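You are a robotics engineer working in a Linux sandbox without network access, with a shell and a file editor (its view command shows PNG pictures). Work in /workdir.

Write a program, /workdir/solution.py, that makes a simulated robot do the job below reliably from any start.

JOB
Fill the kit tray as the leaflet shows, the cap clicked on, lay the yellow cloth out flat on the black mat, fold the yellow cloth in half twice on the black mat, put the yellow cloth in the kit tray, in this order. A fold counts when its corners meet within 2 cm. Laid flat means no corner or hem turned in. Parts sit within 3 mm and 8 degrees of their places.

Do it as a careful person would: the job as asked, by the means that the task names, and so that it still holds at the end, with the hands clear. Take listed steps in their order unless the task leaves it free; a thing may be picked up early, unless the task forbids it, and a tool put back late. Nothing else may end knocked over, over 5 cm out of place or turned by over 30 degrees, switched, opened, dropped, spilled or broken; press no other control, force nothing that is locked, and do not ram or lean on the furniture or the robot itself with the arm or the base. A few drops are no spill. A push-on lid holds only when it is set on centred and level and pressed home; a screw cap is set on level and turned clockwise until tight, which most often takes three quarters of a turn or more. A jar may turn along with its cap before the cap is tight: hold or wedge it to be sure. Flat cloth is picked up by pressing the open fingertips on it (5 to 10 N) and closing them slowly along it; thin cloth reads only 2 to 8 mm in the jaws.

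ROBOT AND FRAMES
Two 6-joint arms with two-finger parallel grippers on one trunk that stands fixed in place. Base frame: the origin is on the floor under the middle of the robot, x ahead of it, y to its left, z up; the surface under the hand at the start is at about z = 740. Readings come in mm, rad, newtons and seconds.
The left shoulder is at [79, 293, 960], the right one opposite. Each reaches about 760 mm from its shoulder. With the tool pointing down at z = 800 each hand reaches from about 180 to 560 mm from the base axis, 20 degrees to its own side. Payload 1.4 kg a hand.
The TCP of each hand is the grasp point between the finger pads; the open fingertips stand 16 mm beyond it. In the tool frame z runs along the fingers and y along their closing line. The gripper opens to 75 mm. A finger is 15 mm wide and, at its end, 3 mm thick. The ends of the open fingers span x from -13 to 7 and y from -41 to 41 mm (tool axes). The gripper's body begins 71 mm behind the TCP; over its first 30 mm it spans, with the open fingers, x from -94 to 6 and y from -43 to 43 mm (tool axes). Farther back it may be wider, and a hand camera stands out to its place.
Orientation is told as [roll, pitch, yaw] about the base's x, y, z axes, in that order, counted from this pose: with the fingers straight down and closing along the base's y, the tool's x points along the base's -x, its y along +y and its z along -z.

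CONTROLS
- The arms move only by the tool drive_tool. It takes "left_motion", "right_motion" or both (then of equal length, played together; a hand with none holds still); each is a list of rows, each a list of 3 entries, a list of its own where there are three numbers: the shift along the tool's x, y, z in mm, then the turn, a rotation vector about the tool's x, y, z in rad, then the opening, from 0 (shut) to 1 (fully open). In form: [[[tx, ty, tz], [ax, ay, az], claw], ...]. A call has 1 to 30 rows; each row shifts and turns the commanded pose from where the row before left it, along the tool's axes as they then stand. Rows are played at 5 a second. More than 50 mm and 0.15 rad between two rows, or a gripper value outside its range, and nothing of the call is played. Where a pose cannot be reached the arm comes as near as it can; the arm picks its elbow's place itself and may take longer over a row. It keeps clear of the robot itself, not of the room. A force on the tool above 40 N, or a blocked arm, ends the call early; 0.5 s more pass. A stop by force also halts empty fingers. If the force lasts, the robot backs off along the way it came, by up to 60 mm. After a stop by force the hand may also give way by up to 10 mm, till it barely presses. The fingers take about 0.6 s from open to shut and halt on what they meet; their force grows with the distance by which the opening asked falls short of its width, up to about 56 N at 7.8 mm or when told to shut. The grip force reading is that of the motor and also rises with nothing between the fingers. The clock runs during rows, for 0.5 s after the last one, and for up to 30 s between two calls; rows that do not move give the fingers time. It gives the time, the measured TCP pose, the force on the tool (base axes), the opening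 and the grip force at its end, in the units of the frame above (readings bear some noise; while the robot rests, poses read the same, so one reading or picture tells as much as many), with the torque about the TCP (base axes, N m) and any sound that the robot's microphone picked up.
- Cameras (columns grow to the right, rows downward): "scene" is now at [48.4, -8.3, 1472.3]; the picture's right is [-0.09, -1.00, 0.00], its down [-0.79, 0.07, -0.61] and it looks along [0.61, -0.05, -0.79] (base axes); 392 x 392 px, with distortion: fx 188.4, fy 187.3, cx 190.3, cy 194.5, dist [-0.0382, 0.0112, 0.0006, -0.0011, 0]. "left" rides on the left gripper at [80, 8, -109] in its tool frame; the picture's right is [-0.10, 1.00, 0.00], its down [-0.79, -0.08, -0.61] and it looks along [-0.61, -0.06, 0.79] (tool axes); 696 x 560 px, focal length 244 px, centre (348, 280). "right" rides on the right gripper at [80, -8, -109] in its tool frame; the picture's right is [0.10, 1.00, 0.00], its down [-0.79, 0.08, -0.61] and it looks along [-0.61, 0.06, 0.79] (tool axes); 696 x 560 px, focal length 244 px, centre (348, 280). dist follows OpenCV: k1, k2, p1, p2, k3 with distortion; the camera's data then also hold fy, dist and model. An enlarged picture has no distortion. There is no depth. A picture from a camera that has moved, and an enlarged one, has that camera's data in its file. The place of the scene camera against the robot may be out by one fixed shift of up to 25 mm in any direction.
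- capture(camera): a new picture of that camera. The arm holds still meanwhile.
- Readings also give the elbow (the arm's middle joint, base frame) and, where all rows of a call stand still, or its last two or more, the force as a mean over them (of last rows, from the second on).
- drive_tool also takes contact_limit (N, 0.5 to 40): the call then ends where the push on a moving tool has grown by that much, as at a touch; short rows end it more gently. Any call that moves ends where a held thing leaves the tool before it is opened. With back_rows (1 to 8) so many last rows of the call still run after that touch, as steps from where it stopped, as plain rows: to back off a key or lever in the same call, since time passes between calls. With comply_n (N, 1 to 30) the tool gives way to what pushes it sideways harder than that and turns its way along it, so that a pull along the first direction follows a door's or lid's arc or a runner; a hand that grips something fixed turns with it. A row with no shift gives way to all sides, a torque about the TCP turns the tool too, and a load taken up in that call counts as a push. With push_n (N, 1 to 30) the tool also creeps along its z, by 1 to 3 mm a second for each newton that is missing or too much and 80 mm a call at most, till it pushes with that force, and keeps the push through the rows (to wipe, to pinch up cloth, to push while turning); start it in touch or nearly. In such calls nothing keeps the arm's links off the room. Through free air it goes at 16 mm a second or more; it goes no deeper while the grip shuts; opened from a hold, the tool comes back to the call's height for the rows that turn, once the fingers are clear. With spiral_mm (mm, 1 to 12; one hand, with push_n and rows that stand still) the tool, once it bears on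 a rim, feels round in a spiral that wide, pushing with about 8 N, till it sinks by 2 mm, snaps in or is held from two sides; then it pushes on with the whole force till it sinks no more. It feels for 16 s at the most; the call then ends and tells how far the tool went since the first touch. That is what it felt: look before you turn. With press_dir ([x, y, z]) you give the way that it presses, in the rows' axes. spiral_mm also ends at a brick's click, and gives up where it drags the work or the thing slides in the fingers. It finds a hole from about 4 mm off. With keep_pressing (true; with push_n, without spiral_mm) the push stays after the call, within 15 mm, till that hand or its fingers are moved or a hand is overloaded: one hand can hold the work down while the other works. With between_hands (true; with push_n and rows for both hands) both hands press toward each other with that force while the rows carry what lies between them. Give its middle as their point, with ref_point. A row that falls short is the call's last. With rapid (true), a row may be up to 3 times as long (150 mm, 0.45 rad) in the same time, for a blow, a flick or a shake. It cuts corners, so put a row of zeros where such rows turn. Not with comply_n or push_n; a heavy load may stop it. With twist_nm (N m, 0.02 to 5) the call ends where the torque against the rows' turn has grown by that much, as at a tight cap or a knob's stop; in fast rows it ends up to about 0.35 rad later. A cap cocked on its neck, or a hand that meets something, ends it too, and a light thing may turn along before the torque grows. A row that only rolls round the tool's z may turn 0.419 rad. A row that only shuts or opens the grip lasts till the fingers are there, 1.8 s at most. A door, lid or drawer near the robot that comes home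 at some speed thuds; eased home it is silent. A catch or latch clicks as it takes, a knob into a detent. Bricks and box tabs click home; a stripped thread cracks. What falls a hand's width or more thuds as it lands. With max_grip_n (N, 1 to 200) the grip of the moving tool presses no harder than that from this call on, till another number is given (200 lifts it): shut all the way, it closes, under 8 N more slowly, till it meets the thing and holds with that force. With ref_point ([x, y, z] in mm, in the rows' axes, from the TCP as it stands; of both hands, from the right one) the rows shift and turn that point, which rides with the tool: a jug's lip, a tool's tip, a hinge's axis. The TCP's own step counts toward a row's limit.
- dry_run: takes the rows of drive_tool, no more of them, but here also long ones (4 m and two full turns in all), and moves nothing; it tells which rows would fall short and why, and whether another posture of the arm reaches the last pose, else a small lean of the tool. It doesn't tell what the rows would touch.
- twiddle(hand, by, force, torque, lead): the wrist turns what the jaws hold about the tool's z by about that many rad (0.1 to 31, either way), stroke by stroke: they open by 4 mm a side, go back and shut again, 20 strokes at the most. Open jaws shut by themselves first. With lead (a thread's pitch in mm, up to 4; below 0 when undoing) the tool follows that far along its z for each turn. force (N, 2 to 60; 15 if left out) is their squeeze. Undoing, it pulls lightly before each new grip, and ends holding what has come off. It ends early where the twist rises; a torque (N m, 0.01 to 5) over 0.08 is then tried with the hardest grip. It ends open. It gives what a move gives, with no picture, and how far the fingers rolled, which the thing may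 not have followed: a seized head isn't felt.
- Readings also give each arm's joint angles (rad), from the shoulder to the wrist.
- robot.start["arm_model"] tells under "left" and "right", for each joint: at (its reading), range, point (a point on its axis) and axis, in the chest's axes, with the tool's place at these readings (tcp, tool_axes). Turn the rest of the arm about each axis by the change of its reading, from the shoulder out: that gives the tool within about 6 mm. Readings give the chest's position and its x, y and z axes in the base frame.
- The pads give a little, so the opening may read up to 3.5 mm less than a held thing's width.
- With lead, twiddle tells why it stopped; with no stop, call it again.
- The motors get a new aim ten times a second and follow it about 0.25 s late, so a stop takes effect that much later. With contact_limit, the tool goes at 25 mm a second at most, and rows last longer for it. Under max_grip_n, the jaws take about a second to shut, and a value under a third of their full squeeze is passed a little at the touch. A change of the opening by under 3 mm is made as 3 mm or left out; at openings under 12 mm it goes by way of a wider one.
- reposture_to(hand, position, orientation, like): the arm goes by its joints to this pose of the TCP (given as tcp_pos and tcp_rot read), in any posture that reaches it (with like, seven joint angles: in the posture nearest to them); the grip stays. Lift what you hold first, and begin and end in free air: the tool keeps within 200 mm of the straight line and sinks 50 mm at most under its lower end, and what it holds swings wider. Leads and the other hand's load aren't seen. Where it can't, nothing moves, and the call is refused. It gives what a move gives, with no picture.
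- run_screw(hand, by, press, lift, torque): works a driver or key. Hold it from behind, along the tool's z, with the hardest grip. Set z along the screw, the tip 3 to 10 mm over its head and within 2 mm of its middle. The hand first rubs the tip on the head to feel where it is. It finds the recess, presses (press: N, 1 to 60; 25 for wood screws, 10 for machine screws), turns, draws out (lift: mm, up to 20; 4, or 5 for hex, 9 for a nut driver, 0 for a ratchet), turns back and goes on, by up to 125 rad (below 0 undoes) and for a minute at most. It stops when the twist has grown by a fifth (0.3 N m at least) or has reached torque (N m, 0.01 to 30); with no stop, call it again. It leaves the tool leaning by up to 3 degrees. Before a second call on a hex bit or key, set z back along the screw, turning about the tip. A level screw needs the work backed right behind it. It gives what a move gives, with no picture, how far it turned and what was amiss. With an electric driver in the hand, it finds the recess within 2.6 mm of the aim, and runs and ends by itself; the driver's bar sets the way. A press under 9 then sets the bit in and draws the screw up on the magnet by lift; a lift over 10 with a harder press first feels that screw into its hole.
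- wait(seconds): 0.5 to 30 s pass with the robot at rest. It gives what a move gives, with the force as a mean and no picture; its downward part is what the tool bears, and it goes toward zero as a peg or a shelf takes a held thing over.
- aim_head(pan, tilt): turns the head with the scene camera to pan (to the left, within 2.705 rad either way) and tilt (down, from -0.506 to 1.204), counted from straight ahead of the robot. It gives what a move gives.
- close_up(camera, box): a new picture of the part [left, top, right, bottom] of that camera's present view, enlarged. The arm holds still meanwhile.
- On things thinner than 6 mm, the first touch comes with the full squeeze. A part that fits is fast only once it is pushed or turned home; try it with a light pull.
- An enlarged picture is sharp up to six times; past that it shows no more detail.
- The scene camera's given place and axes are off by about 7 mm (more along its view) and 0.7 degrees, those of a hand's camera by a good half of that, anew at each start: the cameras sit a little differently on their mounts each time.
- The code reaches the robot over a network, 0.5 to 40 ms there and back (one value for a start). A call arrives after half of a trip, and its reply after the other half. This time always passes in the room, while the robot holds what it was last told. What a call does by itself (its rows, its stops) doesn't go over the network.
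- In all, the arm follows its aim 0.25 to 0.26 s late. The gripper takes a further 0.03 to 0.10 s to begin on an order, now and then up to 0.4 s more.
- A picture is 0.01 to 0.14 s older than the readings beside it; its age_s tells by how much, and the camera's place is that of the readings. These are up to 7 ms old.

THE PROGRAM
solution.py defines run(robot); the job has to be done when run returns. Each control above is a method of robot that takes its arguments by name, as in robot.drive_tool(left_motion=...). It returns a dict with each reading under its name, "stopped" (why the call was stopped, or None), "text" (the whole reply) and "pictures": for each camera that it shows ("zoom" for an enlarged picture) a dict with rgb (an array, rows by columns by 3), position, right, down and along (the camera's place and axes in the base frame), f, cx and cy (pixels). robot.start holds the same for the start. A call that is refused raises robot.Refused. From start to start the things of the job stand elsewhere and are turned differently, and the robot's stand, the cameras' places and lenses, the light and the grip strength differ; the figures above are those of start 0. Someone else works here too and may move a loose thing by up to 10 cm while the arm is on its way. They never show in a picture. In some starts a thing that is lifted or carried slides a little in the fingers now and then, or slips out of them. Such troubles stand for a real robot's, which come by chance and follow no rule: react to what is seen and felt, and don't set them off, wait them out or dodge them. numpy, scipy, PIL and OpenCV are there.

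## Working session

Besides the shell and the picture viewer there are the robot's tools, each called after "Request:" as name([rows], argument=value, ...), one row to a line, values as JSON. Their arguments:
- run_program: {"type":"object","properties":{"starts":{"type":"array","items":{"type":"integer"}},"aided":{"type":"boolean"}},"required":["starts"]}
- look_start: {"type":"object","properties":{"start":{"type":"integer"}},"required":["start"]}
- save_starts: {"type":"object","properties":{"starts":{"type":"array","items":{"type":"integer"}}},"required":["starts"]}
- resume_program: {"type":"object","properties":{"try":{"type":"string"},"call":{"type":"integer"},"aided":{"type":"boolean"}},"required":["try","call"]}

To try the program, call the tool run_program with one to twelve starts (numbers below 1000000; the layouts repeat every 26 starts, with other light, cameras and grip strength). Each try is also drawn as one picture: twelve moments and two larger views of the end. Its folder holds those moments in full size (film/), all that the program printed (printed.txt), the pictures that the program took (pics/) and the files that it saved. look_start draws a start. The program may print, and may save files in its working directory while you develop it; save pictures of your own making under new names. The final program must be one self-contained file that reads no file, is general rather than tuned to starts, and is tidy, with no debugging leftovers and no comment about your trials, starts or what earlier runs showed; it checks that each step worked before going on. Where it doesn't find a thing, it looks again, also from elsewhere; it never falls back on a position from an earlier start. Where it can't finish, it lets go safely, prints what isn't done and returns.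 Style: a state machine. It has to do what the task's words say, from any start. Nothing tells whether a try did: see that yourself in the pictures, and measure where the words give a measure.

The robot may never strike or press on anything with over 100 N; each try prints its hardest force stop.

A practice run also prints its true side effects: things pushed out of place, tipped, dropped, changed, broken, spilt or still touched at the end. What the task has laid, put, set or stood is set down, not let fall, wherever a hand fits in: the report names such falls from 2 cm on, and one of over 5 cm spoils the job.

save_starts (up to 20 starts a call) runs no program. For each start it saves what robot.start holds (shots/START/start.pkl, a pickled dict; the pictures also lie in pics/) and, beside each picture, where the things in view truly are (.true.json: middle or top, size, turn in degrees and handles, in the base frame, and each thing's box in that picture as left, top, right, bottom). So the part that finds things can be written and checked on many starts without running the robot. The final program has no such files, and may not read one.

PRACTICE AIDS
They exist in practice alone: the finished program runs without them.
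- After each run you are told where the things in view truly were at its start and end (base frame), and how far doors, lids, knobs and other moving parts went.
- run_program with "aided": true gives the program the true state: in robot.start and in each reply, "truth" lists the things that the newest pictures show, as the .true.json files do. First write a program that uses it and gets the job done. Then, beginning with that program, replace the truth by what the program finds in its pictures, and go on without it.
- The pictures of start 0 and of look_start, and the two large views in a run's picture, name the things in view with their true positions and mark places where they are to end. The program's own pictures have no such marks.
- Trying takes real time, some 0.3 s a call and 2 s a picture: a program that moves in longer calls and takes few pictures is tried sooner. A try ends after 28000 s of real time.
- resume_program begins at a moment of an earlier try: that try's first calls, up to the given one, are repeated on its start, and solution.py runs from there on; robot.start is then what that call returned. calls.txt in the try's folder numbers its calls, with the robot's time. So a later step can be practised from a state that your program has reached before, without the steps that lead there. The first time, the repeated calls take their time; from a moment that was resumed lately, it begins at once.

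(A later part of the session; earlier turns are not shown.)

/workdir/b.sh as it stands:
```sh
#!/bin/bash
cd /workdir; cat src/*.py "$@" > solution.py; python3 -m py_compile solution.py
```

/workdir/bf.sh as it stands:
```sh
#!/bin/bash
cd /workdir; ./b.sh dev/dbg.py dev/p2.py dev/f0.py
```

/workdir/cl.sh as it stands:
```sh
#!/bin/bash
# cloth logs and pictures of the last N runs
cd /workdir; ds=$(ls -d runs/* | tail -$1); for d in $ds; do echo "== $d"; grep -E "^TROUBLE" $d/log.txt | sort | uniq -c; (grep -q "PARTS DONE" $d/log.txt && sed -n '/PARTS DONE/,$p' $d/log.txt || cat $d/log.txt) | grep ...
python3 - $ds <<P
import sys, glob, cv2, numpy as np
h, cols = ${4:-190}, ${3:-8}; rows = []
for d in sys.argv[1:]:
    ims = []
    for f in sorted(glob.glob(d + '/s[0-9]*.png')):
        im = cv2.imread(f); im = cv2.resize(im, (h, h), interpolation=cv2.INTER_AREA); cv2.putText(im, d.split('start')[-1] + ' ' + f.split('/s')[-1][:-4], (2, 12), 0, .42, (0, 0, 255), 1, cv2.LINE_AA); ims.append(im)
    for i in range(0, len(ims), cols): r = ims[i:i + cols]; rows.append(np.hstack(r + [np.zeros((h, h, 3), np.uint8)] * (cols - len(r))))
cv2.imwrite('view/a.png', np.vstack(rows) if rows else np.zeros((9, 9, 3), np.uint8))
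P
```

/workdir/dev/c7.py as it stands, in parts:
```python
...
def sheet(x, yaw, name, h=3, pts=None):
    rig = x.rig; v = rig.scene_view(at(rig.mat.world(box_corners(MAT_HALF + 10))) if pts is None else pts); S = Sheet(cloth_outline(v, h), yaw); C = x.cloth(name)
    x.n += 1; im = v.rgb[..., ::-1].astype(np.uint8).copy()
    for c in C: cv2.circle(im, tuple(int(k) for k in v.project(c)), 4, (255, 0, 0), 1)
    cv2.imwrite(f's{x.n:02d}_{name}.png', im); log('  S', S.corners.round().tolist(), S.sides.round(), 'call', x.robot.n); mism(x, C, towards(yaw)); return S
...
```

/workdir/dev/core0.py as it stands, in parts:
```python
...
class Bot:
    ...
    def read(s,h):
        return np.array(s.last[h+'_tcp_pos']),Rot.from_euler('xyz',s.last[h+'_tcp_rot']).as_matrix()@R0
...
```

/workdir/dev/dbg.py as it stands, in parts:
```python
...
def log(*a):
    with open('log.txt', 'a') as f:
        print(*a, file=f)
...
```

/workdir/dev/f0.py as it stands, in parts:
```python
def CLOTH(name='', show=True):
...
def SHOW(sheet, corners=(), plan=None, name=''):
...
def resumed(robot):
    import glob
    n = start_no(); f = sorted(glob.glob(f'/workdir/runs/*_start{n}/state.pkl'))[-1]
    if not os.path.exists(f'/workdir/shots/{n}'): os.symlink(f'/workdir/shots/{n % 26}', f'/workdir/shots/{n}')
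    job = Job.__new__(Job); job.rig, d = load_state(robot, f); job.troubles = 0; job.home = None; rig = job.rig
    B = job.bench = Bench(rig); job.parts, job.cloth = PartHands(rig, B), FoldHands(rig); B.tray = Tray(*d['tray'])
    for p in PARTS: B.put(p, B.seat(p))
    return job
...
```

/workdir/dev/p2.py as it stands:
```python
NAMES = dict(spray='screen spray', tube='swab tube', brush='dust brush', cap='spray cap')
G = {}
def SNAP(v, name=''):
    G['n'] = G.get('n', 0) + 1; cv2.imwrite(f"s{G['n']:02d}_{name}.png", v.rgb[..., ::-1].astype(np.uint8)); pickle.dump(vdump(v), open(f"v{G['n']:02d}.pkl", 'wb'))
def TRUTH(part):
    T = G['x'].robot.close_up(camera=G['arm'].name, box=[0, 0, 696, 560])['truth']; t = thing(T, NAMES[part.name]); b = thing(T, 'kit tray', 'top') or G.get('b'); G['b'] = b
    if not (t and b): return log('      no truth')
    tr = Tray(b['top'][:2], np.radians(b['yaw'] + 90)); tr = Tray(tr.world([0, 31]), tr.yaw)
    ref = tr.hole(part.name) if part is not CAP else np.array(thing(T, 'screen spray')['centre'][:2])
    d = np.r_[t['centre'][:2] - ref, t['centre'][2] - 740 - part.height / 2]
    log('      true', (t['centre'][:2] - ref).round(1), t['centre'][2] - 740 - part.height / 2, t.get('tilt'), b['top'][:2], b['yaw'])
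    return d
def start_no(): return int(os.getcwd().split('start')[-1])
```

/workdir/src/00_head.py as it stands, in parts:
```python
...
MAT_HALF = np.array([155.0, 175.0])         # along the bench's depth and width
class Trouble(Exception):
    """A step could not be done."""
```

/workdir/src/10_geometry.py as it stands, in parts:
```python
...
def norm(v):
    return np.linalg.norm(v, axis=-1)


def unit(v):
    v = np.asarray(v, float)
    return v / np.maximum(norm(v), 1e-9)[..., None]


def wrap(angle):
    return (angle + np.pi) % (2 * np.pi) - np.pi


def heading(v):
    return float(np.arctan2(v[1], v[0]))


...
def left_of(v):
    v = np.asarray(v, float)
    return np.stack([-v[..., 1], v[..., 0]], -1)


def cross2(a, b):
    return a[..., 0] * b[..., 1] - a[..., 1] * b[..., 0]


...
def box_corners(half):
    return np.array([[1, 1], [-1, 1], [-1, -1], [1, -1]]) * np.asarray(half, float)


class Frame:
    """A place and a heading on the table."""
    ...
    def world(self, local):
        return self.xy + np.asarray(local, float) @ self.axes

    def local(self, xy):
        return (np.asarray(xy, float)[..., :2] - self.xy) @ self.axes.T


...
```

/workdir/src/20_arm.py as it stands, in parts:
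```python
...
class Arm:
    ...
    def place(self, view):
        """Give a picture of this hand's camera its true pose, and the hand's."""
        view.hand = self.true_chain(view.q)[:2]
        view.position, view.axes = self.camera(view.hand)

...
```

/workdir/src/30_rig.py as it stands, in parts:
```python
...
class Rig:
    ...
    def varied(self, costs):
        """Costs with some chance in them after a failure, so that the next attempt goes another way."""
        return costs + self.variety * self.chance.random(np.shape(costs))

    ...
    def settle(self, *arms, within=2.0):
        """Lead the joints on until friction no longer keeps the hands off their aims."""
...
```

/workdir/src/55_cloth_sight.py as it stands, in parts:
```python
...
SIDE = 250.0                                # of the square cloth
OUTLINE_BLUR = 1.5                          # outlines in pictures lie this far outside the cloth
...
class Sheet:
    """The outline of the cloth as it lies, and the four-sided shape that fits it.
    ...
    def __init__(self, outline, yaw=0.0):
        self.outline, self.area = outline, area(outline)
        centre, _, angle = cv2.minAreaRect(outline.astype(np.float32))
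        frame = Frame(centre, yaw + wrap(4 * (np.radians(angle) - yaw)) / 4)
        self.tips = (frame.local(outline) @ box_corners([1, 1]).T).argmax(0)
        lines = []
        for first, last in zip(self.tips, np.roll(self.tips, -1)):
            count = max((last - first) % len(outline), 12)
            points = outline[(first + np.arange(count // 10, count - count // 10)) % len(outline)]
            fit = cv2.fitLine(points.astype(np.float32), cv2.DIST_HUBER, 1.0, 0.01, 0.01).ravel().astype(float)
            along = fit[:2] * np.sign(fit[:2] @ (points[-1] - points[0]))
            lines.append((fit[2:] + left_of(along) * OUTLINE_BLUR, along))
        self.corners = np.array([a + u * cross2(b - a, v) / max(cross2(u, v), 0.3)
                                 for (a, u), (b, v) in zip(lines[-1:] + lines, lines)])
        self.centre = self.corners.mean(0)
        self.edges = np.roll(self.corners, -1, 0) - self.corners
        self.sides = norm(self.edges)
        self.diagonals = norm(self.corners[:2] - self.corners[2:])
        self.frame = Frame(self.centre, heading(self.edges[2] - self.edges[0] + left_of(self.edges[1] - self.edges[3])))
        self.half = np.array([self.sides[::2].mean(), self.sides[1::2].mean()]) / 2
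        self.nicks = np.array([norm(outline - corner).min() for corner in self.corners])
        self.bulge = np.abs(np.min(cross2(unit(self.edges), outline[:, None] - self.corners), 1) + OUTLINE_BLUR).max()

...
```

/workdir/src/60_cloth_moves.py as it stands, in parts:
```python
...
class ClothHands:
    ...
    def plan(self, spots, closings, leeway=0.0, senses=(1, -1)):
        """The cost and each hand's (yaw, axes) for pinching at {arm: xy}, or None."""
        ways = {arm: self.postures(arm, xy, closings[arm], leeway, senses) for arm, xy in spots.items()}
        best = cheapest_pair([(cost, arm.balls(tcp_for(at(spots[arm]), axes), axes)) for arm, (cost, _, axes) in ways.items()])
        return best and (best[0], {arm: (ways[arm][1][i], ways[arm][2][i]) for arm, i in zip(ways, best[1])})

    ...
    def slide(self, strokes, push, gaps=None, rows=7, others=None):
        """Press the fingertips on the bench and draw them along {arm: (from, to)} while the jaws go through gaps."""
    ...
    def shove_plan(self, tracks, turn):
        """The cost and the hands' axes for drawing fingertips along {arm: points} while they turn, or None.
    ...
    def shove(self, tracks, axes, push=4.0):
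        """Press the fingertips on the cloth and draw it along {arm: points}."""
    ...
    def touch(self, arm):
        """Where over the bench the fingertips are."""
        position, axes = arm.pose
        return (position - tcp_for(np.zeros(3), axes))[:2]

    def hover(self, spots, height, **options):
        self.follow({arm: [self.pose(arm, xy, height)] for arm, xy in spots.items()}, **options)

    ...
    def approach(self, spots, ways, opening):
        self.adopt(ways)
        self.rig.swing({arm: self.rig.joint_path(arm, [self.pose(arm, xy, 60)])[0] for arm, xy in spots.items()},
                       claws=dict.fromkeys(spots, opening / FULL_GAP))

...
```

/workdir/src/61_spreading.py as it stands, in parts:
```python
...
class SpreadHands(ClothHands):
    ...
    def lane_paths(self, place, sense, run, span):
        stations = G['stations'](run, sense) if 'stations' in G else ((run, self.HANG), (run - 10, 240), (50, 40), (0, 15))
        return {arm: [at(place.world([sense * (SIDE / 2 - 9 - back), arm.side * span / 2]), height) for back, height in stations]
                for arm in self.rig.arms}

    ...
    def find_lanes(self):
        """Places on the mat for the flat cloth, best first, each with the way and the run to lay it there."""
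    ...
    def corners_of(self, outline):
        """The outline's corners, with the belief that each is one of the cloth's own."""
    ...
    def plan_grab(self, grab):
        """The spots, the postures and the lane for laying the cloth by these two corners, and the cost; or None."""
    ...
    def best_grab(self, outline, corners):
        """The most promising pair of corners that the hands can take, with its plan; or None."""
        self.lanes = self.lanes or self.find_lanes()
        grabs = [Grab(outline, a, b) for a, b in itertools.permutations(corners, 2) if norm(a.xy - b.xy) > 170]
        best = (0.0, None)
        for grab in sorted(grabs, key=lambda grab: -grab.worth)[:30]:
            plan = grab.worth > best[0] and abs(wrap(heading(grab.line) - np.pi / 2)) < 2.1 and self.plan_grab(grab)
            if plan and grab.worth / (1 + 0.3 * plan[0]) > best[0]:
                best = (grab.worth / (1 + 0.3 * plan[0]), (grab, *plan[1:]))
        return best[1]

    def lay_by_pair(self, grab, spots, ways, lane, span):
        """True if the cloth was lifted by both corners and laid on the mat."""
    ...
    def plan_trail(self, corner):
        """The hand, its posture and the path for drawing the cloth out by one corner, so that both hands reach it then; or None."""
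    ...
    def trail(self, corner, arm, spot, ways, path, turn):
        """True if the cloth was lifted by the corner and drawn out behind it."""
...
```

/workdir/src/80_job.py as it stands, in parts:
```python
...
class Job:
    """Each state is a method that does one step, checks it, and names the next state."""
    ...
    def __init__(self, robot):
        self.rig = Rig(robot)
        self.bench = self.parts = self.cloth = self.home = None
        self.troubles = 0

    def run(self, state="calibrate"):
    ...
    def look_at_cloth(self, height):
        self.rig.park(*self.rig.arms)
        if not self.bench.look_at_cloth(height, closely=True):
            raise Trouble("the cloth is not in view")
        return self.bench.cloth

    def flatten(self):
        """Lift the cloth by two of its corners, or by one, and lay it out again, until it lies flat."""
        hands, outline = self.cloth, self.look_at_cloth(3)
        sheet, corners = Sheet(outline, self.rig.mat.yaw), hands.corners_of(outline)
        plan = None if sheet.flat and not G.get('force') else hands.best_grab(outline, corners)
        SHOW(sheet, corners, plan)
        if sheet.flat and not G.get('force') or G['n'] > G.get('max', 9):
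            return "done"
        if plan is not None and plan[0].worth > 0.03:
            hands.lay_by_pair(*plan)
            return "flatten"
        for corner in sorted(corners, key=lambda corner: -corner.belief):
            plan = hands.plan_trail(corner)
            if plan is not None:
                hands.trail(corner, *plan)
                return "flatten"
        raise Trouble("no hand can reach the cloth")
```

Request:
resume_program(try="137_start43", call=373, aided=true)

```text
start 43: the program ran to its end; ended at 532 s after 39 calls; force stops 0; side effects: none; picture: runs/146_start43/film.png
truly, at the start (base frame, mm): screen spray middle [667.0, 348.0, 784.0], turned -114.0 degrees; dust brush middle [595.0, 169.0, 776.0], turned -62.0 degrees; swab tube middle [460.0, -7.0, 773.0], turned -99.0 degrees; spray cap middle [569.0, 326.0, 753.0], turned -84.0 degrees; yellow cloth middle [308.0, 519.0, 759.0], its own corners [[339.0, 643.0, 743.0], [314.0, 533.0, 741.0], [382.0, 456.0, 741.0], [211.0, 513.0, 741.0]], 31% lying open; black mat top [372.0, 215.0, 740.0], turned -90.0 degrees; kit tray top [495.0, 504.0, 744.0], turned -90.0 degrees; keyboard unit middle [522.0, -447.0, 745.0], turned -88.0 degrees; terminal case middle [585.0, -295.0, 766.0], turned -90.0 degrees; display unit middle [612.0, -447.0, 744.0], turned -92.0 degrees; cell cradle middle [535.0, -570.0, 744.0], turned -90.0 degrees; face plate middle [585.0, -120.0, 755.0], turned -90.0 degrees; panel rest middle [585.0, -120.0, 746.0], turned -90.0 degrees; kit tray middle [495.0, 535.0, 755.0], turned -90.0 degrees; thumb nut middle [505.0, -5.0, 745.0], turned -90.0 degrees
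truly, at the end (base frame, mm): screen spray middle [549.0, 626.0, 787.0], turned -49.0 degrees; dust brush middle [489.0, 626.0, 780.0], turned -34.0 degrees; swab tube middle [434.0, 625.0, 777.0], turned 15.0 degrees; spray cap middle [549.0, 626.0, 823.0], turned -51.0 degrees; yellow cloth middle [374.0, 181.0, 742.0], its own corners [[499.0, 310.0, 741.0], [489.0, 81.0, 741.0], [253.0, 50.0, 741.0], [242.0, 305.0, 741.0]], 98% lying open; black mat top [372.0, 215.0, 740.0], turned -90.0 degrees; kit tray top [493.0, 504.0, 744.0], turned -89.0 degrees; kit tray middle [493.0, 535.0, 755.0], turned -89.0 degrees
```

Request:
resume_program(try="136_start53", call=387, aided=true)

```text
start 53: the program ran to its end; ended at 489 s after 6 calls; force stops 0; side effects: none; picture: runs/147_start53/film.png
truly, at the start (base frame, mm): screen spray middle [452.0, 51.0, 784.0], turned -21.0 degrees; dust brush middle [631.0, -18.0, 776.0], turned -145.0 degrees; swab tube middle [613.0, 40.0, 773.0], turned 82.0 degrees; spray cap middle [372.0, 131.0, 753.0], turned -147.0 degrees; yellow cloth middle [282.0, 377.0, 756.0], its own corners [[271.0, 496.0, 742.0], [249.0, 396.0, 741.0], [366.0, 311.0, 741.0], [185.0, 366.0, 738.0]], 33% lying open; black mat top [372.0, 65.0, 740.0], turned -90.0 degrees; kit tray top [495.0, 354.0, 744.0], turned -90.0 degrees; kit tray middle [495.0, 385.0, 755.0], turned -90.0 degrees; thumb nut middle [505.0, -155.0, 745.0], turned -90.0 degrees; face plate middle [585.0, -270.0, 755.0], turned -90.0 degrees; panel rest middle [585.0, -270.0, 746.0], turned -90.0 degrees; terminal case middle [585.0, -445.0, 766.0], turned -90.0 degrees; thumb nut middle [557.0, -155.0, 745.0], turned -90.0 degrees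; keyboard unit middle [522.0, -597.0, 745.0], turned -88.0 degrees; thumb nut middle [609.0, -155.0, 745.0], turned -90.0 degrees; display unit middle [612.0, -597.0, 744.0], turned -92.0 degrees
truly, at the end (base frame, mm): screen spray middle [544.0, 475.0, 787.0], turned 75.0 degrees; dust brush middle [485.0, 473.0, 780.0], turned -108.0 degrees; swab tube middle [430.0, 472.0, 777.0], turned 130.0 degrees; spray cap middle [544.0, 475.0, 823.0], turned -147.0 degrees; yellow cloth middle [365.0, 68.0, 742.0], its own corners [[229.0, 187.0, 742.0], [449.0, 137.0, 741.0], [498.0, -50.0, 741.0], [248.0, -66.0, 741.0]], 96% lying open; black mat top [372.0, 65.0, 740.0], turned -90.0 degrees; kit tray top [490.0, 351.0, 744.0], turned -89.0 degrees; kit tray middle [490.0, 382.0, 755.0], turned -89.0 degrees
```

```bash
cd /workdir; ./cl.sh 2 "." 8 230 250
```

```text
== runs/146_start43
STATE untuck 495.8 1
  truth [[127,95,1],[110,-139,1],[-124,-162,1],[-130,91,1]] top 13.0 open 0.99
#1 call 6 area 64664 sides [254. 251. 252. 252.] diag [357. 356.] nicks [ 1.8  1.3  0.5 17.4] bulge 14.1
[((0.76),'right',(0.8),(0.9),(2.0),(1.0))]
out [[127,95,1],[110,-139,1],[-124,-162,1],[-130,91,1]] top 13.0 open 0.99
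in [[127,95,1],[119,-130,1],[-119,-165,1],[-130,90,1]] top 14.0 open 0.98
8.1
slot [[127,95,1],[118,-134,1],[-119,-165,1],[-130,90,1]] top 12.0 open 0.98
sweep [[127,95,1],[117,-134,1],[-119,-165,1],[-130,90,1]] top 12.0 open 0.98
sweep [[127,95,1],[117,-134,1],[-119,-165,1],[-130,90,1]] top 12.0 open 0.98
sweep [[127,95,1],[117,-134,1],[-119,-165,1],[-130,90,1]] top 12.0 open 0.98
  truth [[127,95,1],[117,-134,1],[-119,-165,1],[-130,90,1]] top 12.0 open 0.98
#2 call 39 area 64315 sides [254. 252. 253. 247.] diag [356. 355.] nicks [ 2.   1.   0.5 15.8] bulge 13.4
== runs/147_start53
STATE untuck 486.9 1
  truth [[-143,122,2],[77,72,1],[126,-115,1],[-124,-131,1]] top 16.0 open 0.96
#1 call 6 area 62832 sides [255. 263. 251. 232.] diag [342. 364.] nicks [27.   9.6  1.3  2.3] bulge 22.5
[]
CRASH Traceback (most recent call last):
  File "solution.py",line 2779,in run
    try: fn(robot)
         ~~^^^^^^^
  File "solution.py",line 2828,in run
    job = G['job'] = resumed(robot); job.run(P.get('state','flatten'))
                                     ~~~~~~~^^^^^^^^^^^^^^^^^^^^^^^^^^^
  File "solution.py",line 2594,in run
    state = getattr(self,state)()
  File "solution.py",line 2852,in untuck
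    _,arm,axes,outside,inside,end,*_ = min(plans,key=lambda p: p[0])
                                             ~~~^^^^^^^^^^^^^^^^^^^^^^^^^^^
ValueError: min() iterable argument is empty
```

View /workdir/view/a.png

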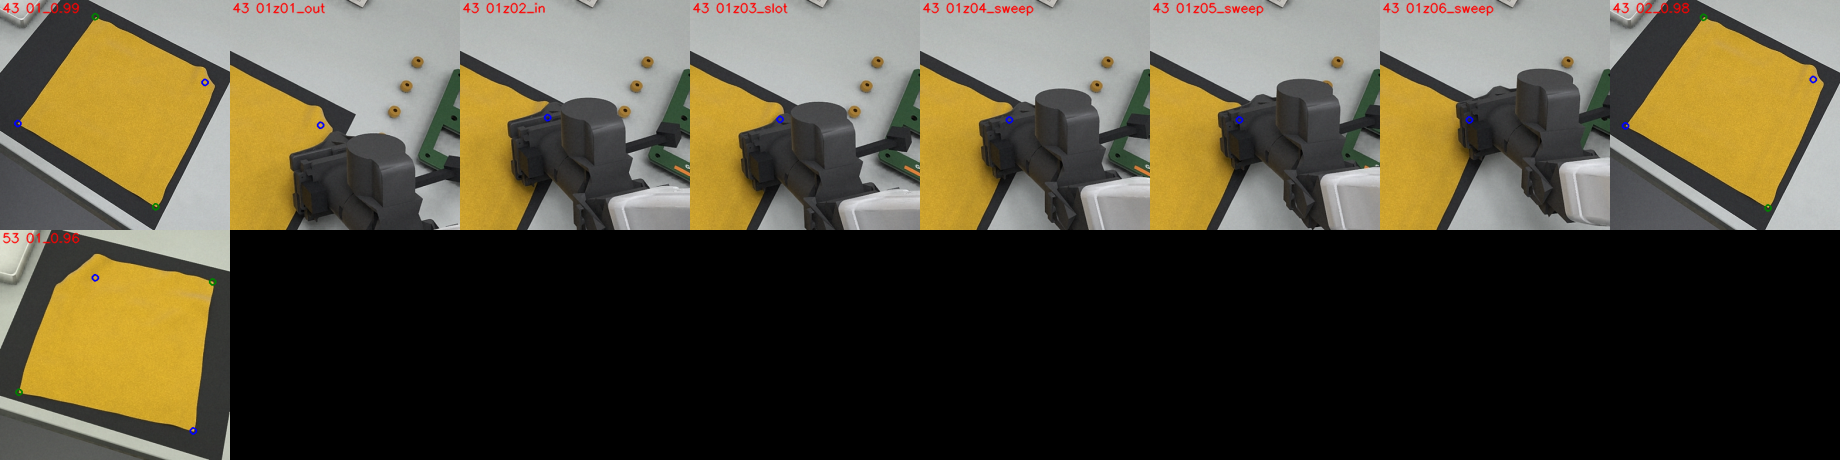

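```bash
cd /workdir; cat > dev/u1.py <<'E'
def untuck(job):
    H, rig = job.cloth, job.rig
    for depth in G['depths']:
        outline = job.look_at_cloth(3); sheet = Sheet(outline, rig.mat.yaw); SHOW(sheet)
        k = sheet.nicks.argmax(); P = sheet.corners[k]; d = unit(sheet.centre - P); n = sheet.nicks[k]
        if n < 8: return 'done'
        spot = P + d * (2 * n + depth)
        plans = [(p[0], arm, p[1]) for arm in rig.arms if (p := H.plan({arm: spot}, {arm: d}, 0.3))]
        _, arm, ways = min(plans, key=lambda p: p[0]); log(arm.name, 'nick', n, 'depth', depth, 'tilt', np.arccos(-ways[arm][1][2, 2]))
        H.approach({arm: spot}, ways, 0); H.hover({arm: spot}, 22); rig.settle(arm); H.hover({arm: spot}, 2, step=6)
        H.slide({arm: (spot, spot)}, 4, rows=2); CLOTH('press'); log('  at', ((H.touch(arm) - P) @ d).round(1), (cross2(d, H.touch(arm) - P)).round(1))
        for a in (0, 15):
            H.slide({arm: (spot + d * a, spot + d * (a + 15))}, 4, rows=3); CLOTH('drag')
        if G.get('back'):
            H.slide({arm: (spot + d * 30, spot)}, 4, rows=5); CLOTH('back')
        H.hover({arm: H.touch(arm)}, 50)
    outline = job.look_at_cloth(3); SHOW(Sheet(outline, rig.mat.yaw))
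    return 'done'
Job.untuck = untuck
E
echo "state='untuck', depths=[14, 8, 3, -3], back=0" > dev/params.txt;  ./b.sh dev/dbg.py dev/p2.py dev/f0.py dev/u1.py
```

```text
(no output)
```

Request:
resume_program(try="137_start43", call=373, aided=true)

```text
start 43: the program ran to its end; ended at 570 s after 62 calls; force stops 0; side effects: none; picture: runs/148_start43/film.png
truly, at the start (base frame, mm): screen spray middle [667.0, 348.0, 784.0], turned -114.0 degrees; dust brush middle [595.0, 169.0, 776.0], turned -62.0 degrees; swab tube middle [460.0, -7.0, 773.0], turned -99.0 degrees; spray cap middle [569.0, 326.0, 753.0], turned -84.0 degrees; yellow cloth middle [308.0, 519.0, 759.0], its own corners [[339.0, 643.0, 743.0], [314.0, 533.0, 741.0], [382.0, 456.0, 741.0], [211.0, 513.0, 741.0]], 31% lying open; black mat top [372.0, 215.0, 740.0], turned -90.0 degrees; kit tray top [495.0, 504.0, 744.0], turned -90.0 degrees; keyboard unit middle [522.0, -447.0, 745.0], turned -88.0 degrees; terminal case middle [585.0, -295.0, 766.0], turned -90.0 degrees; display unit middle [612.0, -447.0, 744.0], turned -92.0 degrees; cell cradle middle [535.0, -570.0, 744.0], turned -90.0 degrees; face plate middle [585.0, -120.0, 755.0], turned -90.0 degrees; panel rest middle [585.0, -120.0, 746.0], turned -90.0 degrees; kit tray middle [495.0, 535.0, 755.0], turned -90.0 degrees; thumb nut middle [505.0, -5.0, 745.0], turned -90.0 degrees
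truly, at the end (base frame, mm): screen spray middle [549.0, 626.0, 787.0], turned -49.0 degrees; dust brush middle [489.0, 626.0, 780.0], turned -34.0 degrees; swab tube middle [434.0, 625.0, 777.0], turned 15.0 degrees; spray cap middle [549.0, 626.0, 823.0], turned -51.0 degrees; yellow cloth middle [371.0, 181.0, 742.0], its own corners [[499.0, 308.0, 741.0], [470.0, 79.0, 741.0], [248.0, 53.0, 741.0], [242.0, 306.0, 741.0]], 97% lying open; black mat top [372.0, 215.0, 740.0], turned -90.0 degrees; kit tray top [493.0, 504.0, 744.0], turned -89.0 degrees; kit tray middle [493.0, 535.0, 755.0], turned -89.0 degrees
```

```bash
cd /workdir; ./cl.sh 1 "." 8 300 130
```

```text
== runs/148_start43
STATE untuck 495.8 0
  truth [[127,95,1],[110,-139,1],[-124,-162,1],[-130,91,1]] top 13.0 open 0.99
#1 call 6 area 64666 sides [254. 251. 252. 252.] diag [357. 356.] nicks [ 1.9  1.2  0.3 17.4] bulge 14.1
left nick 17.361160239065004 depth 14 tilt 0.0
press [[127,95,1],[111,-139,1],[-124,-162,1],[-130,91,1]] top 16.0 open 0.99
  at 51.2 0.6
drag [[127,94,1],[111,-139,1],[-124,-162,1],[-130,91,1]] top 20.0 open 0.98
drag [[127,94,1],[110,-134,1],[-124,-162,1],[-130,91,1]] top 19.0 open 0.96
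  truth [[127,94,1],[108,-136,1],[-124,-162,1],[-130,91,1]] top 14.0 open 0.98
#2 call 20 area 64099 sides [255. 251. 248. 252.] diag [357. 354.] nicks [ 2.6  1.2  0.2 18.8] bulge 15.9
left nick 18.836639123622252 depth 8 tilt 0.0
press [[127,94,1],[108,-137,1],[-124,-162,1],[-130,91,1]] top 9.0 open 0.98
  at 46.2 0.9
drag [[127,93,1],[106,-134,1],[-124,-162,1],[-130,91,1]] top 12.0 open 0.97
drag [[127,93,1],[94,-123,1],[-124,-162,1],[-130,91,1]] top 16.0 open 0.94
  truth [[127,93,1],[102,-136,1],[-124,-162,1],[-130,91,1]] top 13.0 open 0.98
#3 call 34 area 63584 sides [256. 253. 246. 248.] diag [359. 349.] nicks [ 3.4  1.2  1.7 19.5] bulge 18.2
left nick 19.53387916716132 depth 3 tilt 0.0
press [[127,93,1],[103,-137,1],[-124,-162,1],[-130,91,1]] top 13.0 open 0.97
  at 41.4 0.3
drag [[127,93,1],[99,-135,1],[-124,-162,1],[-130,91,1]] top 15.0 open 0.97
drag [[127,93,1],[89,-124,1],[-124,-162,1],[-130,91,1]] top 16.0 open 0.94
  truth [[127,93,1],[100,-136,1],[-124,-162,1],[-130,91,1]] top 14.0 open 0.97
#4 call 48 area 63321 sides [256. 254. 245. 245.] diag [361. 347.] nicks [ 3.9  1.1  2.8 18.7] bulge 27.1
left nick 18.746117713267484 depth -3 tilt 1.4901161193847656e-08
press [[127,93,1],[102,-137,0],[-124,-162,1],[-130,91,1]] top 14.0 open 0.97
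  at 34.5 1.2
drag [[127,93,1],[97,-133,0],[-124,-162,1],[-130,91,1]] top 16.0 open 0.96
drag [[127,93,1],[87,-124,0],[-124,-162,1],[-130,91,1]] top 17.0 open 0.94
  truth [[127,93,1],[98,-136,1],[-124,-162,1],[-130,91,1]] top 15.0 open 0.97
#5 call 62 area 63164 sides [256. 255. 244. 244.] diag [361. 345.] nicks [ 4.   1.4  3.4 18.9] bulge 28.5
```

View /workdir/view/a.png

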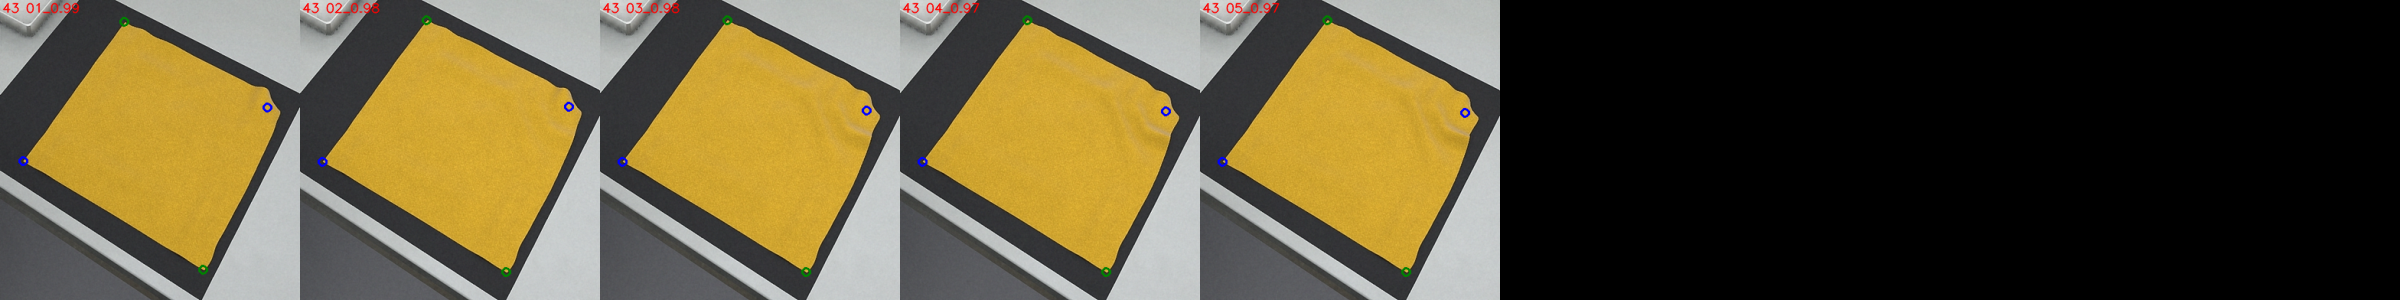

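```bash
cd /workdir; cat > dev/u1.py <<'E'
def untuck(job):
    H, rig = job.cloth, job.rig
    for depth in G['depths']:
        outline = job.look_at_cloth(3); sheet = Sheet(outline, rig.mat.yaw); SHOW(sheet)
        k = sheet.nicks.argmax(); P = sheet.corners[k]; d = unit(sheet.centre - P); n = sheet.nicks[k]
        if n < 8: return 'done'
        spot = P + d * (2 * n + depth); plans = []
        for arm in rig.arms:
            for other in ([P + d * a + left_of(d) * b for a, b in ((260, 0), (290, 0), (220, 60), (220, -60))] if G['two'] else [None]):
                spots = {arm: spot} | ({} if other is None else {rig.other(arm): other})
                p = H.plan({a: s + d * 30 for a, s in spots.items()}, dict.fromkeys(spots, d), 0.8)
                if p: plans.append((p[0], arm, p[1], spots))
        _, arm, ways, spots = min(plans, key=lambda p: p[0]); log(arm.name, 'nick', n, 'depth', depth, 'tilt', np.arccos(-ways[arm][1][2, 2]))
        H.approach(spots, ways, 0); H.hover(spots, 22); rig.settle(*spots); H.hover(spots, 2, step=6)
        H.slide({a: (s, s) for a, s in spots.items()}, 4, rows=2); CLOTH('press')
        for t in range(0, G['run'], 15):
            H.slide({a: (s + d * t, s + d * (t + 15)) for a, s in spots.items()}, 4, rows=3); CLOTH('drag'); log('  at', ((H.touch(arm) - P) @ d).round(1), (cross2(d, H.touch(arm) - P)).round(1))
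        ends = {a: H.touch(a) for a in spots}; H.hover(ends, 4, step=50); H.hover(ends, 50)
    outline = job.look_at_cloth(3); SHOW(Sheet(outline, rig.mat.yaw))
    return 'done'
Job.untuck = untuck
E
echo "state='untuck', depths=[14], two=1, run=75" > dev/params.txt;  ./b.sh dev/dbg.py dev/p2.py dev/f0.py dev/u1.py
```

```text
(no output)
```

Request:
resume_program(try="137_start43", call=373, aided=true)

```text
start 43: the program ran to its end; ended at 537 s after 36 calls; force stops 0; side effects: none; picture: runs/149_start43/film.png
truly, at the start (base frame, mm): screen spray middle [667.0, 348.0, 784.0], turned -114.0 degrees; dust brush middle [595.0, 169.0, 776.0], turned -62.0 degrees; swab tube middle [460.0, -7.0, 773.0], turned -99.0 degrees; spray cap middle [569.0, 326.0, 753.0], turned -84.0 degrees; yellow cloth middle [308.0, 519.0, 759.0], its own corners [[339.0, 643.0, 743.0], [314.0, 533.0, 741.0], [382.0, 456.0, 741.0], [211.0, 513.0, 741.0]], 31% lying open; black mat top [372.0, 215.0, 740.0], turned -90.0 degrees; kit tray top [495.0, 504.0, 744.0], turned -90.0 degrees; keyboard unit middle [522.0, -447.0, 745.0], turned -88.0 degrees; terminal case middle [585.0, -295.0, 766.0], turned -90.0 degrees; display unit middle [612.0, -447.0, 744.0], turned -92.0 degrees; cell cradle middle [535.0, -570.0, 744.0], turned -90.0 degrees; face plate middle [585.0, -120.0, 755.0], turned -90.0 degrees; panel rest middle [585.0, -120.0, 746.0], turned -90.0 degrees; kit tray middle [495.0, 535.0, 755.0], turned -90.0 degrees; thumb nut middle [505.0, -5.0, 745.0], turned -90.0 degrees
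truly, at the end (base frame, mm): screen spray middle [549.0, 626.0, 787.0], turned -49.0 degrees; dust brush middle [489.0, 626.0, 780.0], turned -34.0 degrees; swab tube middle [434.0, 625.0, 777.0], turned 15.0 degrees; spray cap middle [549.0, 626.0, 823.0], turned -51.0 degrees; yellow cloth middle [328.0, 224.0, 742.0], its own corners [[448.0, 357.0, 741.0], [458.0, 110.0, 741.0], [211.0, 91.0, 741.0], [191.0, 340.0, 740.0]], 98% lying open; black mat top [372.0, 215.0, 740.0], turned -90.0 degrees; kit tray top [493.0, 504.0, 744.0], turned -89.0 degrees; kit tray middle [493.0, 535.0, 755.0], turned -89.0 degrees
```

Request:
resume_program(try="136_start53", call=387, aided=true)

```text
start 53: the program ran to its end; ended at 529 s after 37 calls; force stops 0; side effects: none; picture: runs/150_start53/film.png
truly, at the start (base frame, mm): screen spray middle [452.0, 51.0, 784.0], turned -21.0 degrees; dust brush middle [631.0, -18.0, 776.0], turned -145.0 degrees; swab tube middle [613.0, 40.0, 773.0], turned 82.0 degrees; spray cap middle [372.0, 131.0, 753.0], turned -147.0 degrees; yellow cloth middle [282.0, 377.0, 756.0], its own corners [[271.0, 496.0, 742.0], [249.0, 396.0, 741.0], [366.0, 311.0, 741.0], [185.0, 366.0, 738.0]], 33% lying open; black mat top [372.0, 65.0, 740.0], turned -90.0 degrees; kit tray top [495.0, 354.0, 744.0], turned -90.0 degrees; kit tray middle [495.0, 385.0, 755.0], turned -90.0 degrees; thumb nut middle [505.0, -155.0, 745.0], turned -90.0 degrees; face plate middle [585.0, -270.0, 755.0], turned -90.0 degrees; panel rest middle [585.0, -270.0, 746.0], turned -90.0 degrees; terminal case middle [585.0, -445.0, 766.0], turned -90.0 degrees; thumb nut middle [557.0, -155.0, 745.0], turned -90.0 degrees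; keyboard unit middle [522.0, -597.0, 745.0], turned -88.0 degrees; thumb nut middle [609.0, -155.0, 745.0], turned -90.0 degrees; display unit middle [612.0, -597.0, 744.0], turned -92.0 degrees
truly, at the end (base frame, mm): screen spray middle [544.0, 475.0, 787.0], turned 75.0 degrees; dust brush middle [485.0, 473.0, 780.0], turned -108.0 degrees; swab tube middle [430.0, 472.0, 777.0], turned 130.0 degrees; spray cap middle [544.0, 475.0, 823.0], turned -147.0 degrees; yellow cloth middle [333.0, 37.0, 742.0], its own corners [[191.0, 149.0, 742.0], [440.0, 159.0, 741.0], [475.0, -71.0, 741.0], [223.0, -101.0, 741.0]], 96% lying open; black mat top [372.0, 65.0, 740.0], turned -90.0 degrees; kit tray top [490.0, 351.0, 744.0], turned -89.0 degrees; kit tray middle [490.0, 382.0, 755.0], turned -89.0 degrees
```

```bash
cd /workdir; ./cl.sh 2 "." 2 260 130
```

```text
== runs/149_start43
STATE untuck 495.8 1
  truth [[127,95,1],[110,-139,1],[-124,-162,1],[-130,91,1]] top 13.0 open 0.99
#1 call 6 area 64666 sides [254. 251. 252. 252.] diag [357. 356.] nicks [ 1.9  1.2  0.3 17.3] bulge 14.1
right nick 17.322057945666536 depth 14 tilt 0.4499999999999993
press [[127,95,1],[110,-140,1],[-124,-162,1],[-130,91,1]] top 15.0 open 0.99
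drag [[123,99,1],[109,-138,1],[-124,-161,1],[-135,90,1]] top 14.0 open 1.0
  at 56.0 1.2
drag [[111,110,1],[104,-133,1],[-133,-151,1],[-147,99,1]] top 17.0 open 0.98
  at 71.6 0.8
drag [[99,121,1],[105,-127,1],[-141,-142,1],[-159,107,1]] top 15.0 open 0.99
  at 86.5 -0.6
drag [[88,131,1],[93,-118,1],[-151,-134,1],[-170,116,1]] top 15.0 open 0.98
  at 102.6 -0.6
drag [[77,142,1],[83,-108,1],[-161,-124,1],[-181,125,0]] top 14.0 open 0.98
  at 116.7 -0.5
   peek 195 [207.63 252.95] True
  truth [[76,142,1],[86,-105,1],[-161,-124,1],[-181,125,0]] top 14.0 open 0.98
#2 call 36 area 64122 sides [253. 250. 246. 254.] diag [355. 355.] nicks [3.7 0.5 0.2 8.2] bulge 7.3
== runs/150_start53
STATE untuck 486.9 1
  truth [[-143,122,2],[77,72,1],[126,-115,1],[-124,-131,1]] top 16.0 open 0.96
#1 call 6 area 62829 sides [255. 263. 251. 232.] diag [342. 364.] nicks [27.2  9.2  1.2  2.3] bulge 22.6
left nick 27.187091182736985 depth 14 tilt 0.0
press [[-143,122,2],[77,72,1],[126,-115,1],[-124,-131,1]] top 16.0 open 0.96
drag [[-145,120,2],[76,72,1],[126,-115,1],[-124,-132,1]] top 19.0 open 0.95
  at 77.2 1.3
drag [[-156,108,2],[76,73,1],[121,-120,1],[-131,-144,1]] top 24.0 open 0.95
  at 91.3 1.3
drag [[-166,98,2],[77,77,1],[112,-129,1],[-140,-154,1]] top 27.0 open 0.96
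  at 105.6 0.4
drag [[-172,93,2],[77,89,1],[106,-134,1],[-146,-160,1]] top 17.0 open 0.95
  at 120.4 0.5
drag [[-172,93,2],[74,90,1],[106,-134,1],[-146,-160,1]] top 16.0 open 0.94
  at 123.9 0.5
   peek 44 [213.95 134.56] True
  truth [[-181,84,2],[68,94,1],[103,-136,1],[-149,-166,1]] top 16.0 open 0.96
#2 call 37 area 62677 sides [243. 255. 255. 242.] diag [339. 363.] nicks [7.  5.4 2.  4.2] bulge 7.4
```

View /workdir/view/a.png

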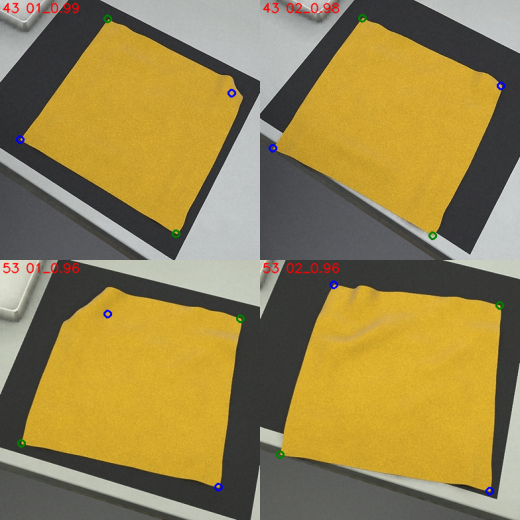

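```bash
cd /workdir; python3 - <<'E'
def sub(f, a, b, n=1):
    s = open(f).read(); assert s.count(a) >= 1, (f, a); open(f, 'w').write(s.replace(a, b) if n == 0 else s.replace(a, b, n))
f = 'src/61_spreading.py'
sub(f, "stations = G['stations'](run, sense) if 'stations' in G else ((run, self.HANG), (run - 10, 240), (50, 40), (0, 15))",
 "stations = ((run, self.HANG), (run, 195 + 15 * (sense > 0)), (run - 30, 165 + 15 * (sense > 0)), (run - 90, 140), (50, 35), (0, 15))")
s = open(f).read()
s += '''
    def plan_stroke(self, starts, ends):
        """The cost, the tracks and the axes for drawing two points of the cloth to their ends, or None."""
        count, plans = int(norm(ends - starts).max() / 12) + 3, []
        for arms in (self.rig.arms, self.rig.arms[::-1]):
            tracks = {arm: np.linspace(start, end, count) for arm, start, end in zip(arms, starts, ends)}
            plan = self.shove_plan(tracks, 0.0)
            if plan is not None:
                plans.append((plan[0], tracks, plan[1]))
        return min(plans, key=lambda plan: plan[0], default=None)

    def plan_roll(self, sheet, k):
        """A stroke that rolls out a tucked corner: pressed behind its flap, the cloth is drawn away from it."""
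        inward, nick = unit(sheet.centre - sheet.corners[k]), sheet.nicks[k]
        for depth, aside in ((290, 0), (255, 0), (230, 60), (230, -60), (190, 100), (190, -100)):
            starts = sheet.corners[k] + np.array([inward * (2 * nick + 15), inward * depth + left_of(inward) * aside])
            plan = self.plan_stroke(starts, starts + inward * (25 + 2 * nick))
            if plan is not None:
                return plan
        return None

    def plan_smoothing(self, sheet, place):
        """A stroke on two opposite corners that presses them down, squares the cloth up and takes it towards the place."""
        yaw = sheet.frame.yaw + np.clip(wrap(4 * (place.yaw - sheet.frame.yaw)) / 4, -0.25, 0.25)
        aims = Frame(place.xy, yaw).world(box_corners([SIDE / 2 + 2] * 2))
        inward = unit(sheet.centre - sheet.corners)
        needs = np.maximum(sheet.nicks[:2], sheet.nicks[2:]) - sheet.diagonals / 3
        for depth, k in itertools.product((20, 45, 80), np.argsort(-needs)):
            plan = self.plan_stroke((sheet.corners + inward * depth)[k::2], (aims + unit(place.xy - aims) * depth)[k::2])
            if plan is not None:
                return plan
        return None
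'''
open(f, 'w').write(s)
f = 'src/55_cloth_sight.py'
s = open(f).read(); i = s.index("        self.bulge = ")
s = s[:i] + '''        misses = np.abs(np.min(cross2(unit(self.edges), outline[:, None] - self.corners), 1) + OUTLINE_BLUR)
        self.bulge = misses[(norm(outline[:, None] - self.corners) > 1.5 * self.nicks + 15).all(1)].max(initial=0)

    @property
    def open(self):
        """Whether it is the whole square, but for ripples and tucked corners."""
        return np.abs(self.sides - SIDE).max() < 22 and self.area > SIDE ** 2 * 0.96 and self.nicks.max() < 36 and self.bulge < 11

    @property
    def flat(self):
        """Whether it is the whole square, with no corner or hem turned in."""
        return (self.open and np.abs(self.sides - SIDE - 2).max() < 7 and np.ptp(self.diagonals) < 8
                and self.nicks.max() < 5 and self.bulge < 7)
'''
open(f, 'w').write(s)
f = 'src/80_job.py'
s = open(f).read(); i = s.index("    def flatten(self):")
s = s[:i] + '''    def flatten(self):
        """Choose by the cloth's outline what it needs next to lie flat on the mat."""
        hands, outline = self.cloth, self.look_at_cloth(3)
        self.sheet = sheet = Sheet(outline, self.rig.mat.yaw)
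        hands.lanes = hands.lanes or hands.find_lanes()
        SHOW(sheet, hands.corners_of(outline))
        if G['n'] > G.get('max', 9):
            return "done"
        if sheet.flat and self.on_mat(sheet):
            return "done"
        if sheet.open and self.strokes < 6:
            return "smooth"
        return "lay_out"

    def on_mat(self, sheet):
        return (np.abs(self.rig.mat.local(sheet.corners)) < MAT_HALF - 3).all()

    def smooth(self):
        """Roll out a tucked corner, or press the corners down and square the cloth up."""
        hands, sheet = self.cloth, self.sheet
        self.strokes += 1
        if sheet.nicks.max() > 10:
            plan = hands.plan_roll(sheet, sheet.nicks.argmax())
        else:
            plan = hands.plan_smoothing(sheet, hands.lanes[0][0])
        log('   stroke', sheet.nicks.max() > 10, plan and (round(plan[0], 2), [(self.rig.mat.local(t[0]).round(), (t[-1] - t[0]).round()) for t in plan[1].values()]))
        if plan is None:
            return "lay_out"
        hands.hints = []
        hands.shove(*plan[1:])
        return "flatten"

    def lay_out(self):
        """Lift the cloth by two of its corners, or by one, and lay it out again."""
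        hands, outline = self.cloth, self.sheet.outline
        self.strokes = 0
        corners = hands.corners_of(outline)
        plan = hands.best_grab(outline, corners)
        log('   grab', plan and (round(plan[0].worth, 2), round(plan[0].hem, 2), round(plan[0].chord), self.rig.mat.local(plan[0].left.xy).round(), self.rig.mat.local(plan[0].right.xy).round()))
        if plan is not None and plan[0].worth > 0.03:
            if not hands.lay_by_pair(*plan):
                raise Trouble("the cloth was not held by both corners")
            return "flatten"
        beliefs = self.rig.varied([corner.belief for corner in corners])
        for corner in [corners[i] for i in np.argsort(-beliefs)]:
            plan = hands.plan_trail(corner)
            if plan is not None:
                if not hands.trail(corner, *plan):
                    raise Trouble("the cloth was not held by its corner")
                return "flatten"
        raise Trouble("no hand can reach the cloth")
'''
s = s.replace("        self.troubles = 0\n", "        self.sheet, self.troubles, self.strokes = None, 0, 0\n")
open(f, 'w').write(s)
sub('src/61_spreading.py', '''        self.lanes = self.lanes or self.find_lanes()
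''', '')
sub('src/61_spreading.py', '''        for grab in sorted(grabs, key=lambda grab: -grab.worth)[:30]:
            plan = grab.worth > best[0] and abs(wrap(heading(grab.line) - np.pi / 2)) < 2.1 and self.plan_grab(grab)
            if plan and grab.worth / (1 + 0.3 * plan[0]) > best[0]:
                best = (grab.worth / (1 + 0.3 * plan[0]), (grab, *plan[1:]))''', '''        worths = [grab.worth / self.rig.varied(1.0) ** 3 for grab in grabs]
        for worth, grab in sorted(zip(worths, grabs), key=lambda pair: -pair[0])[:30]:
            plan = worth > best[0] and abs(wrap(heading(grab.line) - np.pi / 2)) < 2.1 and self.plan_grab(grab)
            if plan and worth / (1 + 0.3 * plan[0]) > best[0]:
                best = (worth / (1 + 0.3 * plan[0]), (grab, *plan[1:]))''')
sub('dev/f0.py', "job.troubles = 0;", "job.troubles = job.strokes = 0;")
E
echo "max=9" > dev/params.txt; ./bf.sh
```

```text
(no output)
```

Request:
resume_program(try="137_start43", call=373, aided=true)

```text
start 43: the program ran to its end; ended at 571 s after 47 calls; force stops 0; side effects: none; picture: runs/151_start43/film.png
truly, at the start (base frame, mm): screen spray middle [667.0, 348.0, 784.0], turned -114.0 degrees; dust brush middle [595.0, 169.0, 776.0], turned -62.0 degrees; swab tube middle [460.0, -7.0, 773.0], turned -99.0 degrees; spray cap middle [569.0, 326.0, 753.0], turned -84.0 degrees; yellow cloth middle [308.0, 519.0, 759.0], its own corners [[339.0, 643.0, 743.0], [314.0, 533.0, 741.0], [382.0, 456.0, 741.0], [211.0, 513.0, 741.0]], 31% lying open; black mat top [372.0, 215.0, 740.0], turned -90.0 degrees; kit tray top [495.0, 504.0, 744.0], turned -90.0 degrees; keyboard unit middle [522.0, -447.0, 745.0], turned -88.0 degrees; terminal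 case middle [585.0, -295.0, 766.0], turned -90.0 degrees; display unit middle [612.0, -447.0, 744.0], turned -92.0 degrees; cell cradle middle [535.0, -570.0, 744.0], turned -90.0 degrees; face plate middle [585.0, -120.0, 755.0], turned -90.0 degrees; panel rest middle [585.0, -120.0, 746.0], turned -90.0 degrees; kit tray middle [495.0, 535.0, 755.0], turned -90.0 degrees; thumb nut middle [505.0, -5.0, 745.0], turned -90.0 degrees
truly, at the end (base frame, mm): screen spray middle [549.0, 626.0, 787.0], turned -49.0 degrees; dust brush middle [489.0, 626.0, 780.0], turned -34.0 degrees; swab tube middle [434.0, 625.0, 777.0], turned 15.0 degrees; spray cap middle [549.0, 626.0, 823.0], turned -51.0 degrees; yellow cloth middle [372.0, 180.0, 741.0], its own corners [[501.0, 308.0, 741.0], [500.0, 53.0, 741.0], [245.0, 57.0, 741.0], [243.0, 307.0, 741.0]], 99% lying open; black mat top [372.0, 215.0, 740.0], turned -90.0 degrees; kit tray top [493.0, 504.0, 744.0], turned -89.0 degrees; kit tray middle [493.0, 535.0, 755.0], turned -89.0 degrees
```

Request:
resume_program(try="136_start53", call=387, aided=true)

```text
start 53: the program ran to its end; ended at 585 s after 57 calls; force stops 0; side effects: none; picture: runs/152_start53/film.png
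truly, at the start (base frame, mm): screen spray middle [452.0, 51.0, 784.0], turned -21.0 degrees; dust brush middle [631.0, -18.0, 776.0], turned -145.0 degrees; swab tube middle [613.0, 40.0, 773.0], turned 82.0 degrees; spray cap middle [372.0, 131.0, 753.0], turned -147.0 degrees; yellow cloth middle [282.0, 377.0, 756.0], its own corners [[271.0, 496.0, 742.0], [249.0, 396.0, 741.0], [366.0, 311.0, 741.0], [185.0, 366.0, 738.0]], 33% lying open; black mat top [372.0, 65.0, 740.0], turned -90.0 degrees; kit tray top [495.0, 354.0, 744.0], turned -90.0 degrees; kit tray middle [495.0, 385.0, 755.0], turned -90.0 degrees; thumb nut middle [505.0, -155.0, 745.0], turned -90.0 degrees; face plate middle [585.0, -270.0, 755.0], turned -90.0 degrees; panel rest middle [585.0, -270.0, 746.0], turned -90.0 degrees; terminal case middle [585.0, -445.0, 766.0], turned -90.0 degrees; thumb nut middle [557.0, -155.0, 745.0], turned -90.0 degrees; keyboard unit middle [522.0, -597.0, 745.0], turned -88.0 degrees; thumb nut middle [609.0, -155.0, 745.0], turned -90.0 degrees; display unit middle [612.0, -597.0, 744.0], turned -92.0 degrees
truly, at the end (base frame, mm): screen spray middle [544.0, 475.0, 787.0], turned 75.0 degrees; dust brush middle [485.0, 473.0, 780.0], turned -108.0 degrees; swab tube middle [430.0, 472.0, 777.0], turned 130.0 degrees; spray cap middle [544.0, 475.0, 823.0], turned -147.0 degrees; yellow cloth middle [373.0, 66.0, 741.0], its own corners [[242.0, 192.0, 742.0], [498.0, 195.0, 741.0], [501.0, -60.0, 741.0], [246.0, -63.0, 741.0]], 100% lying open; black mat top [372.0, 65.0, 740.0], turned -90.0 degrees; kit tray top [490.0, 351.0, 744.0], turned -89.0 degrees; kit tray middle [490.0, 382.0, 755.0], turned -89.0 degrees
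```

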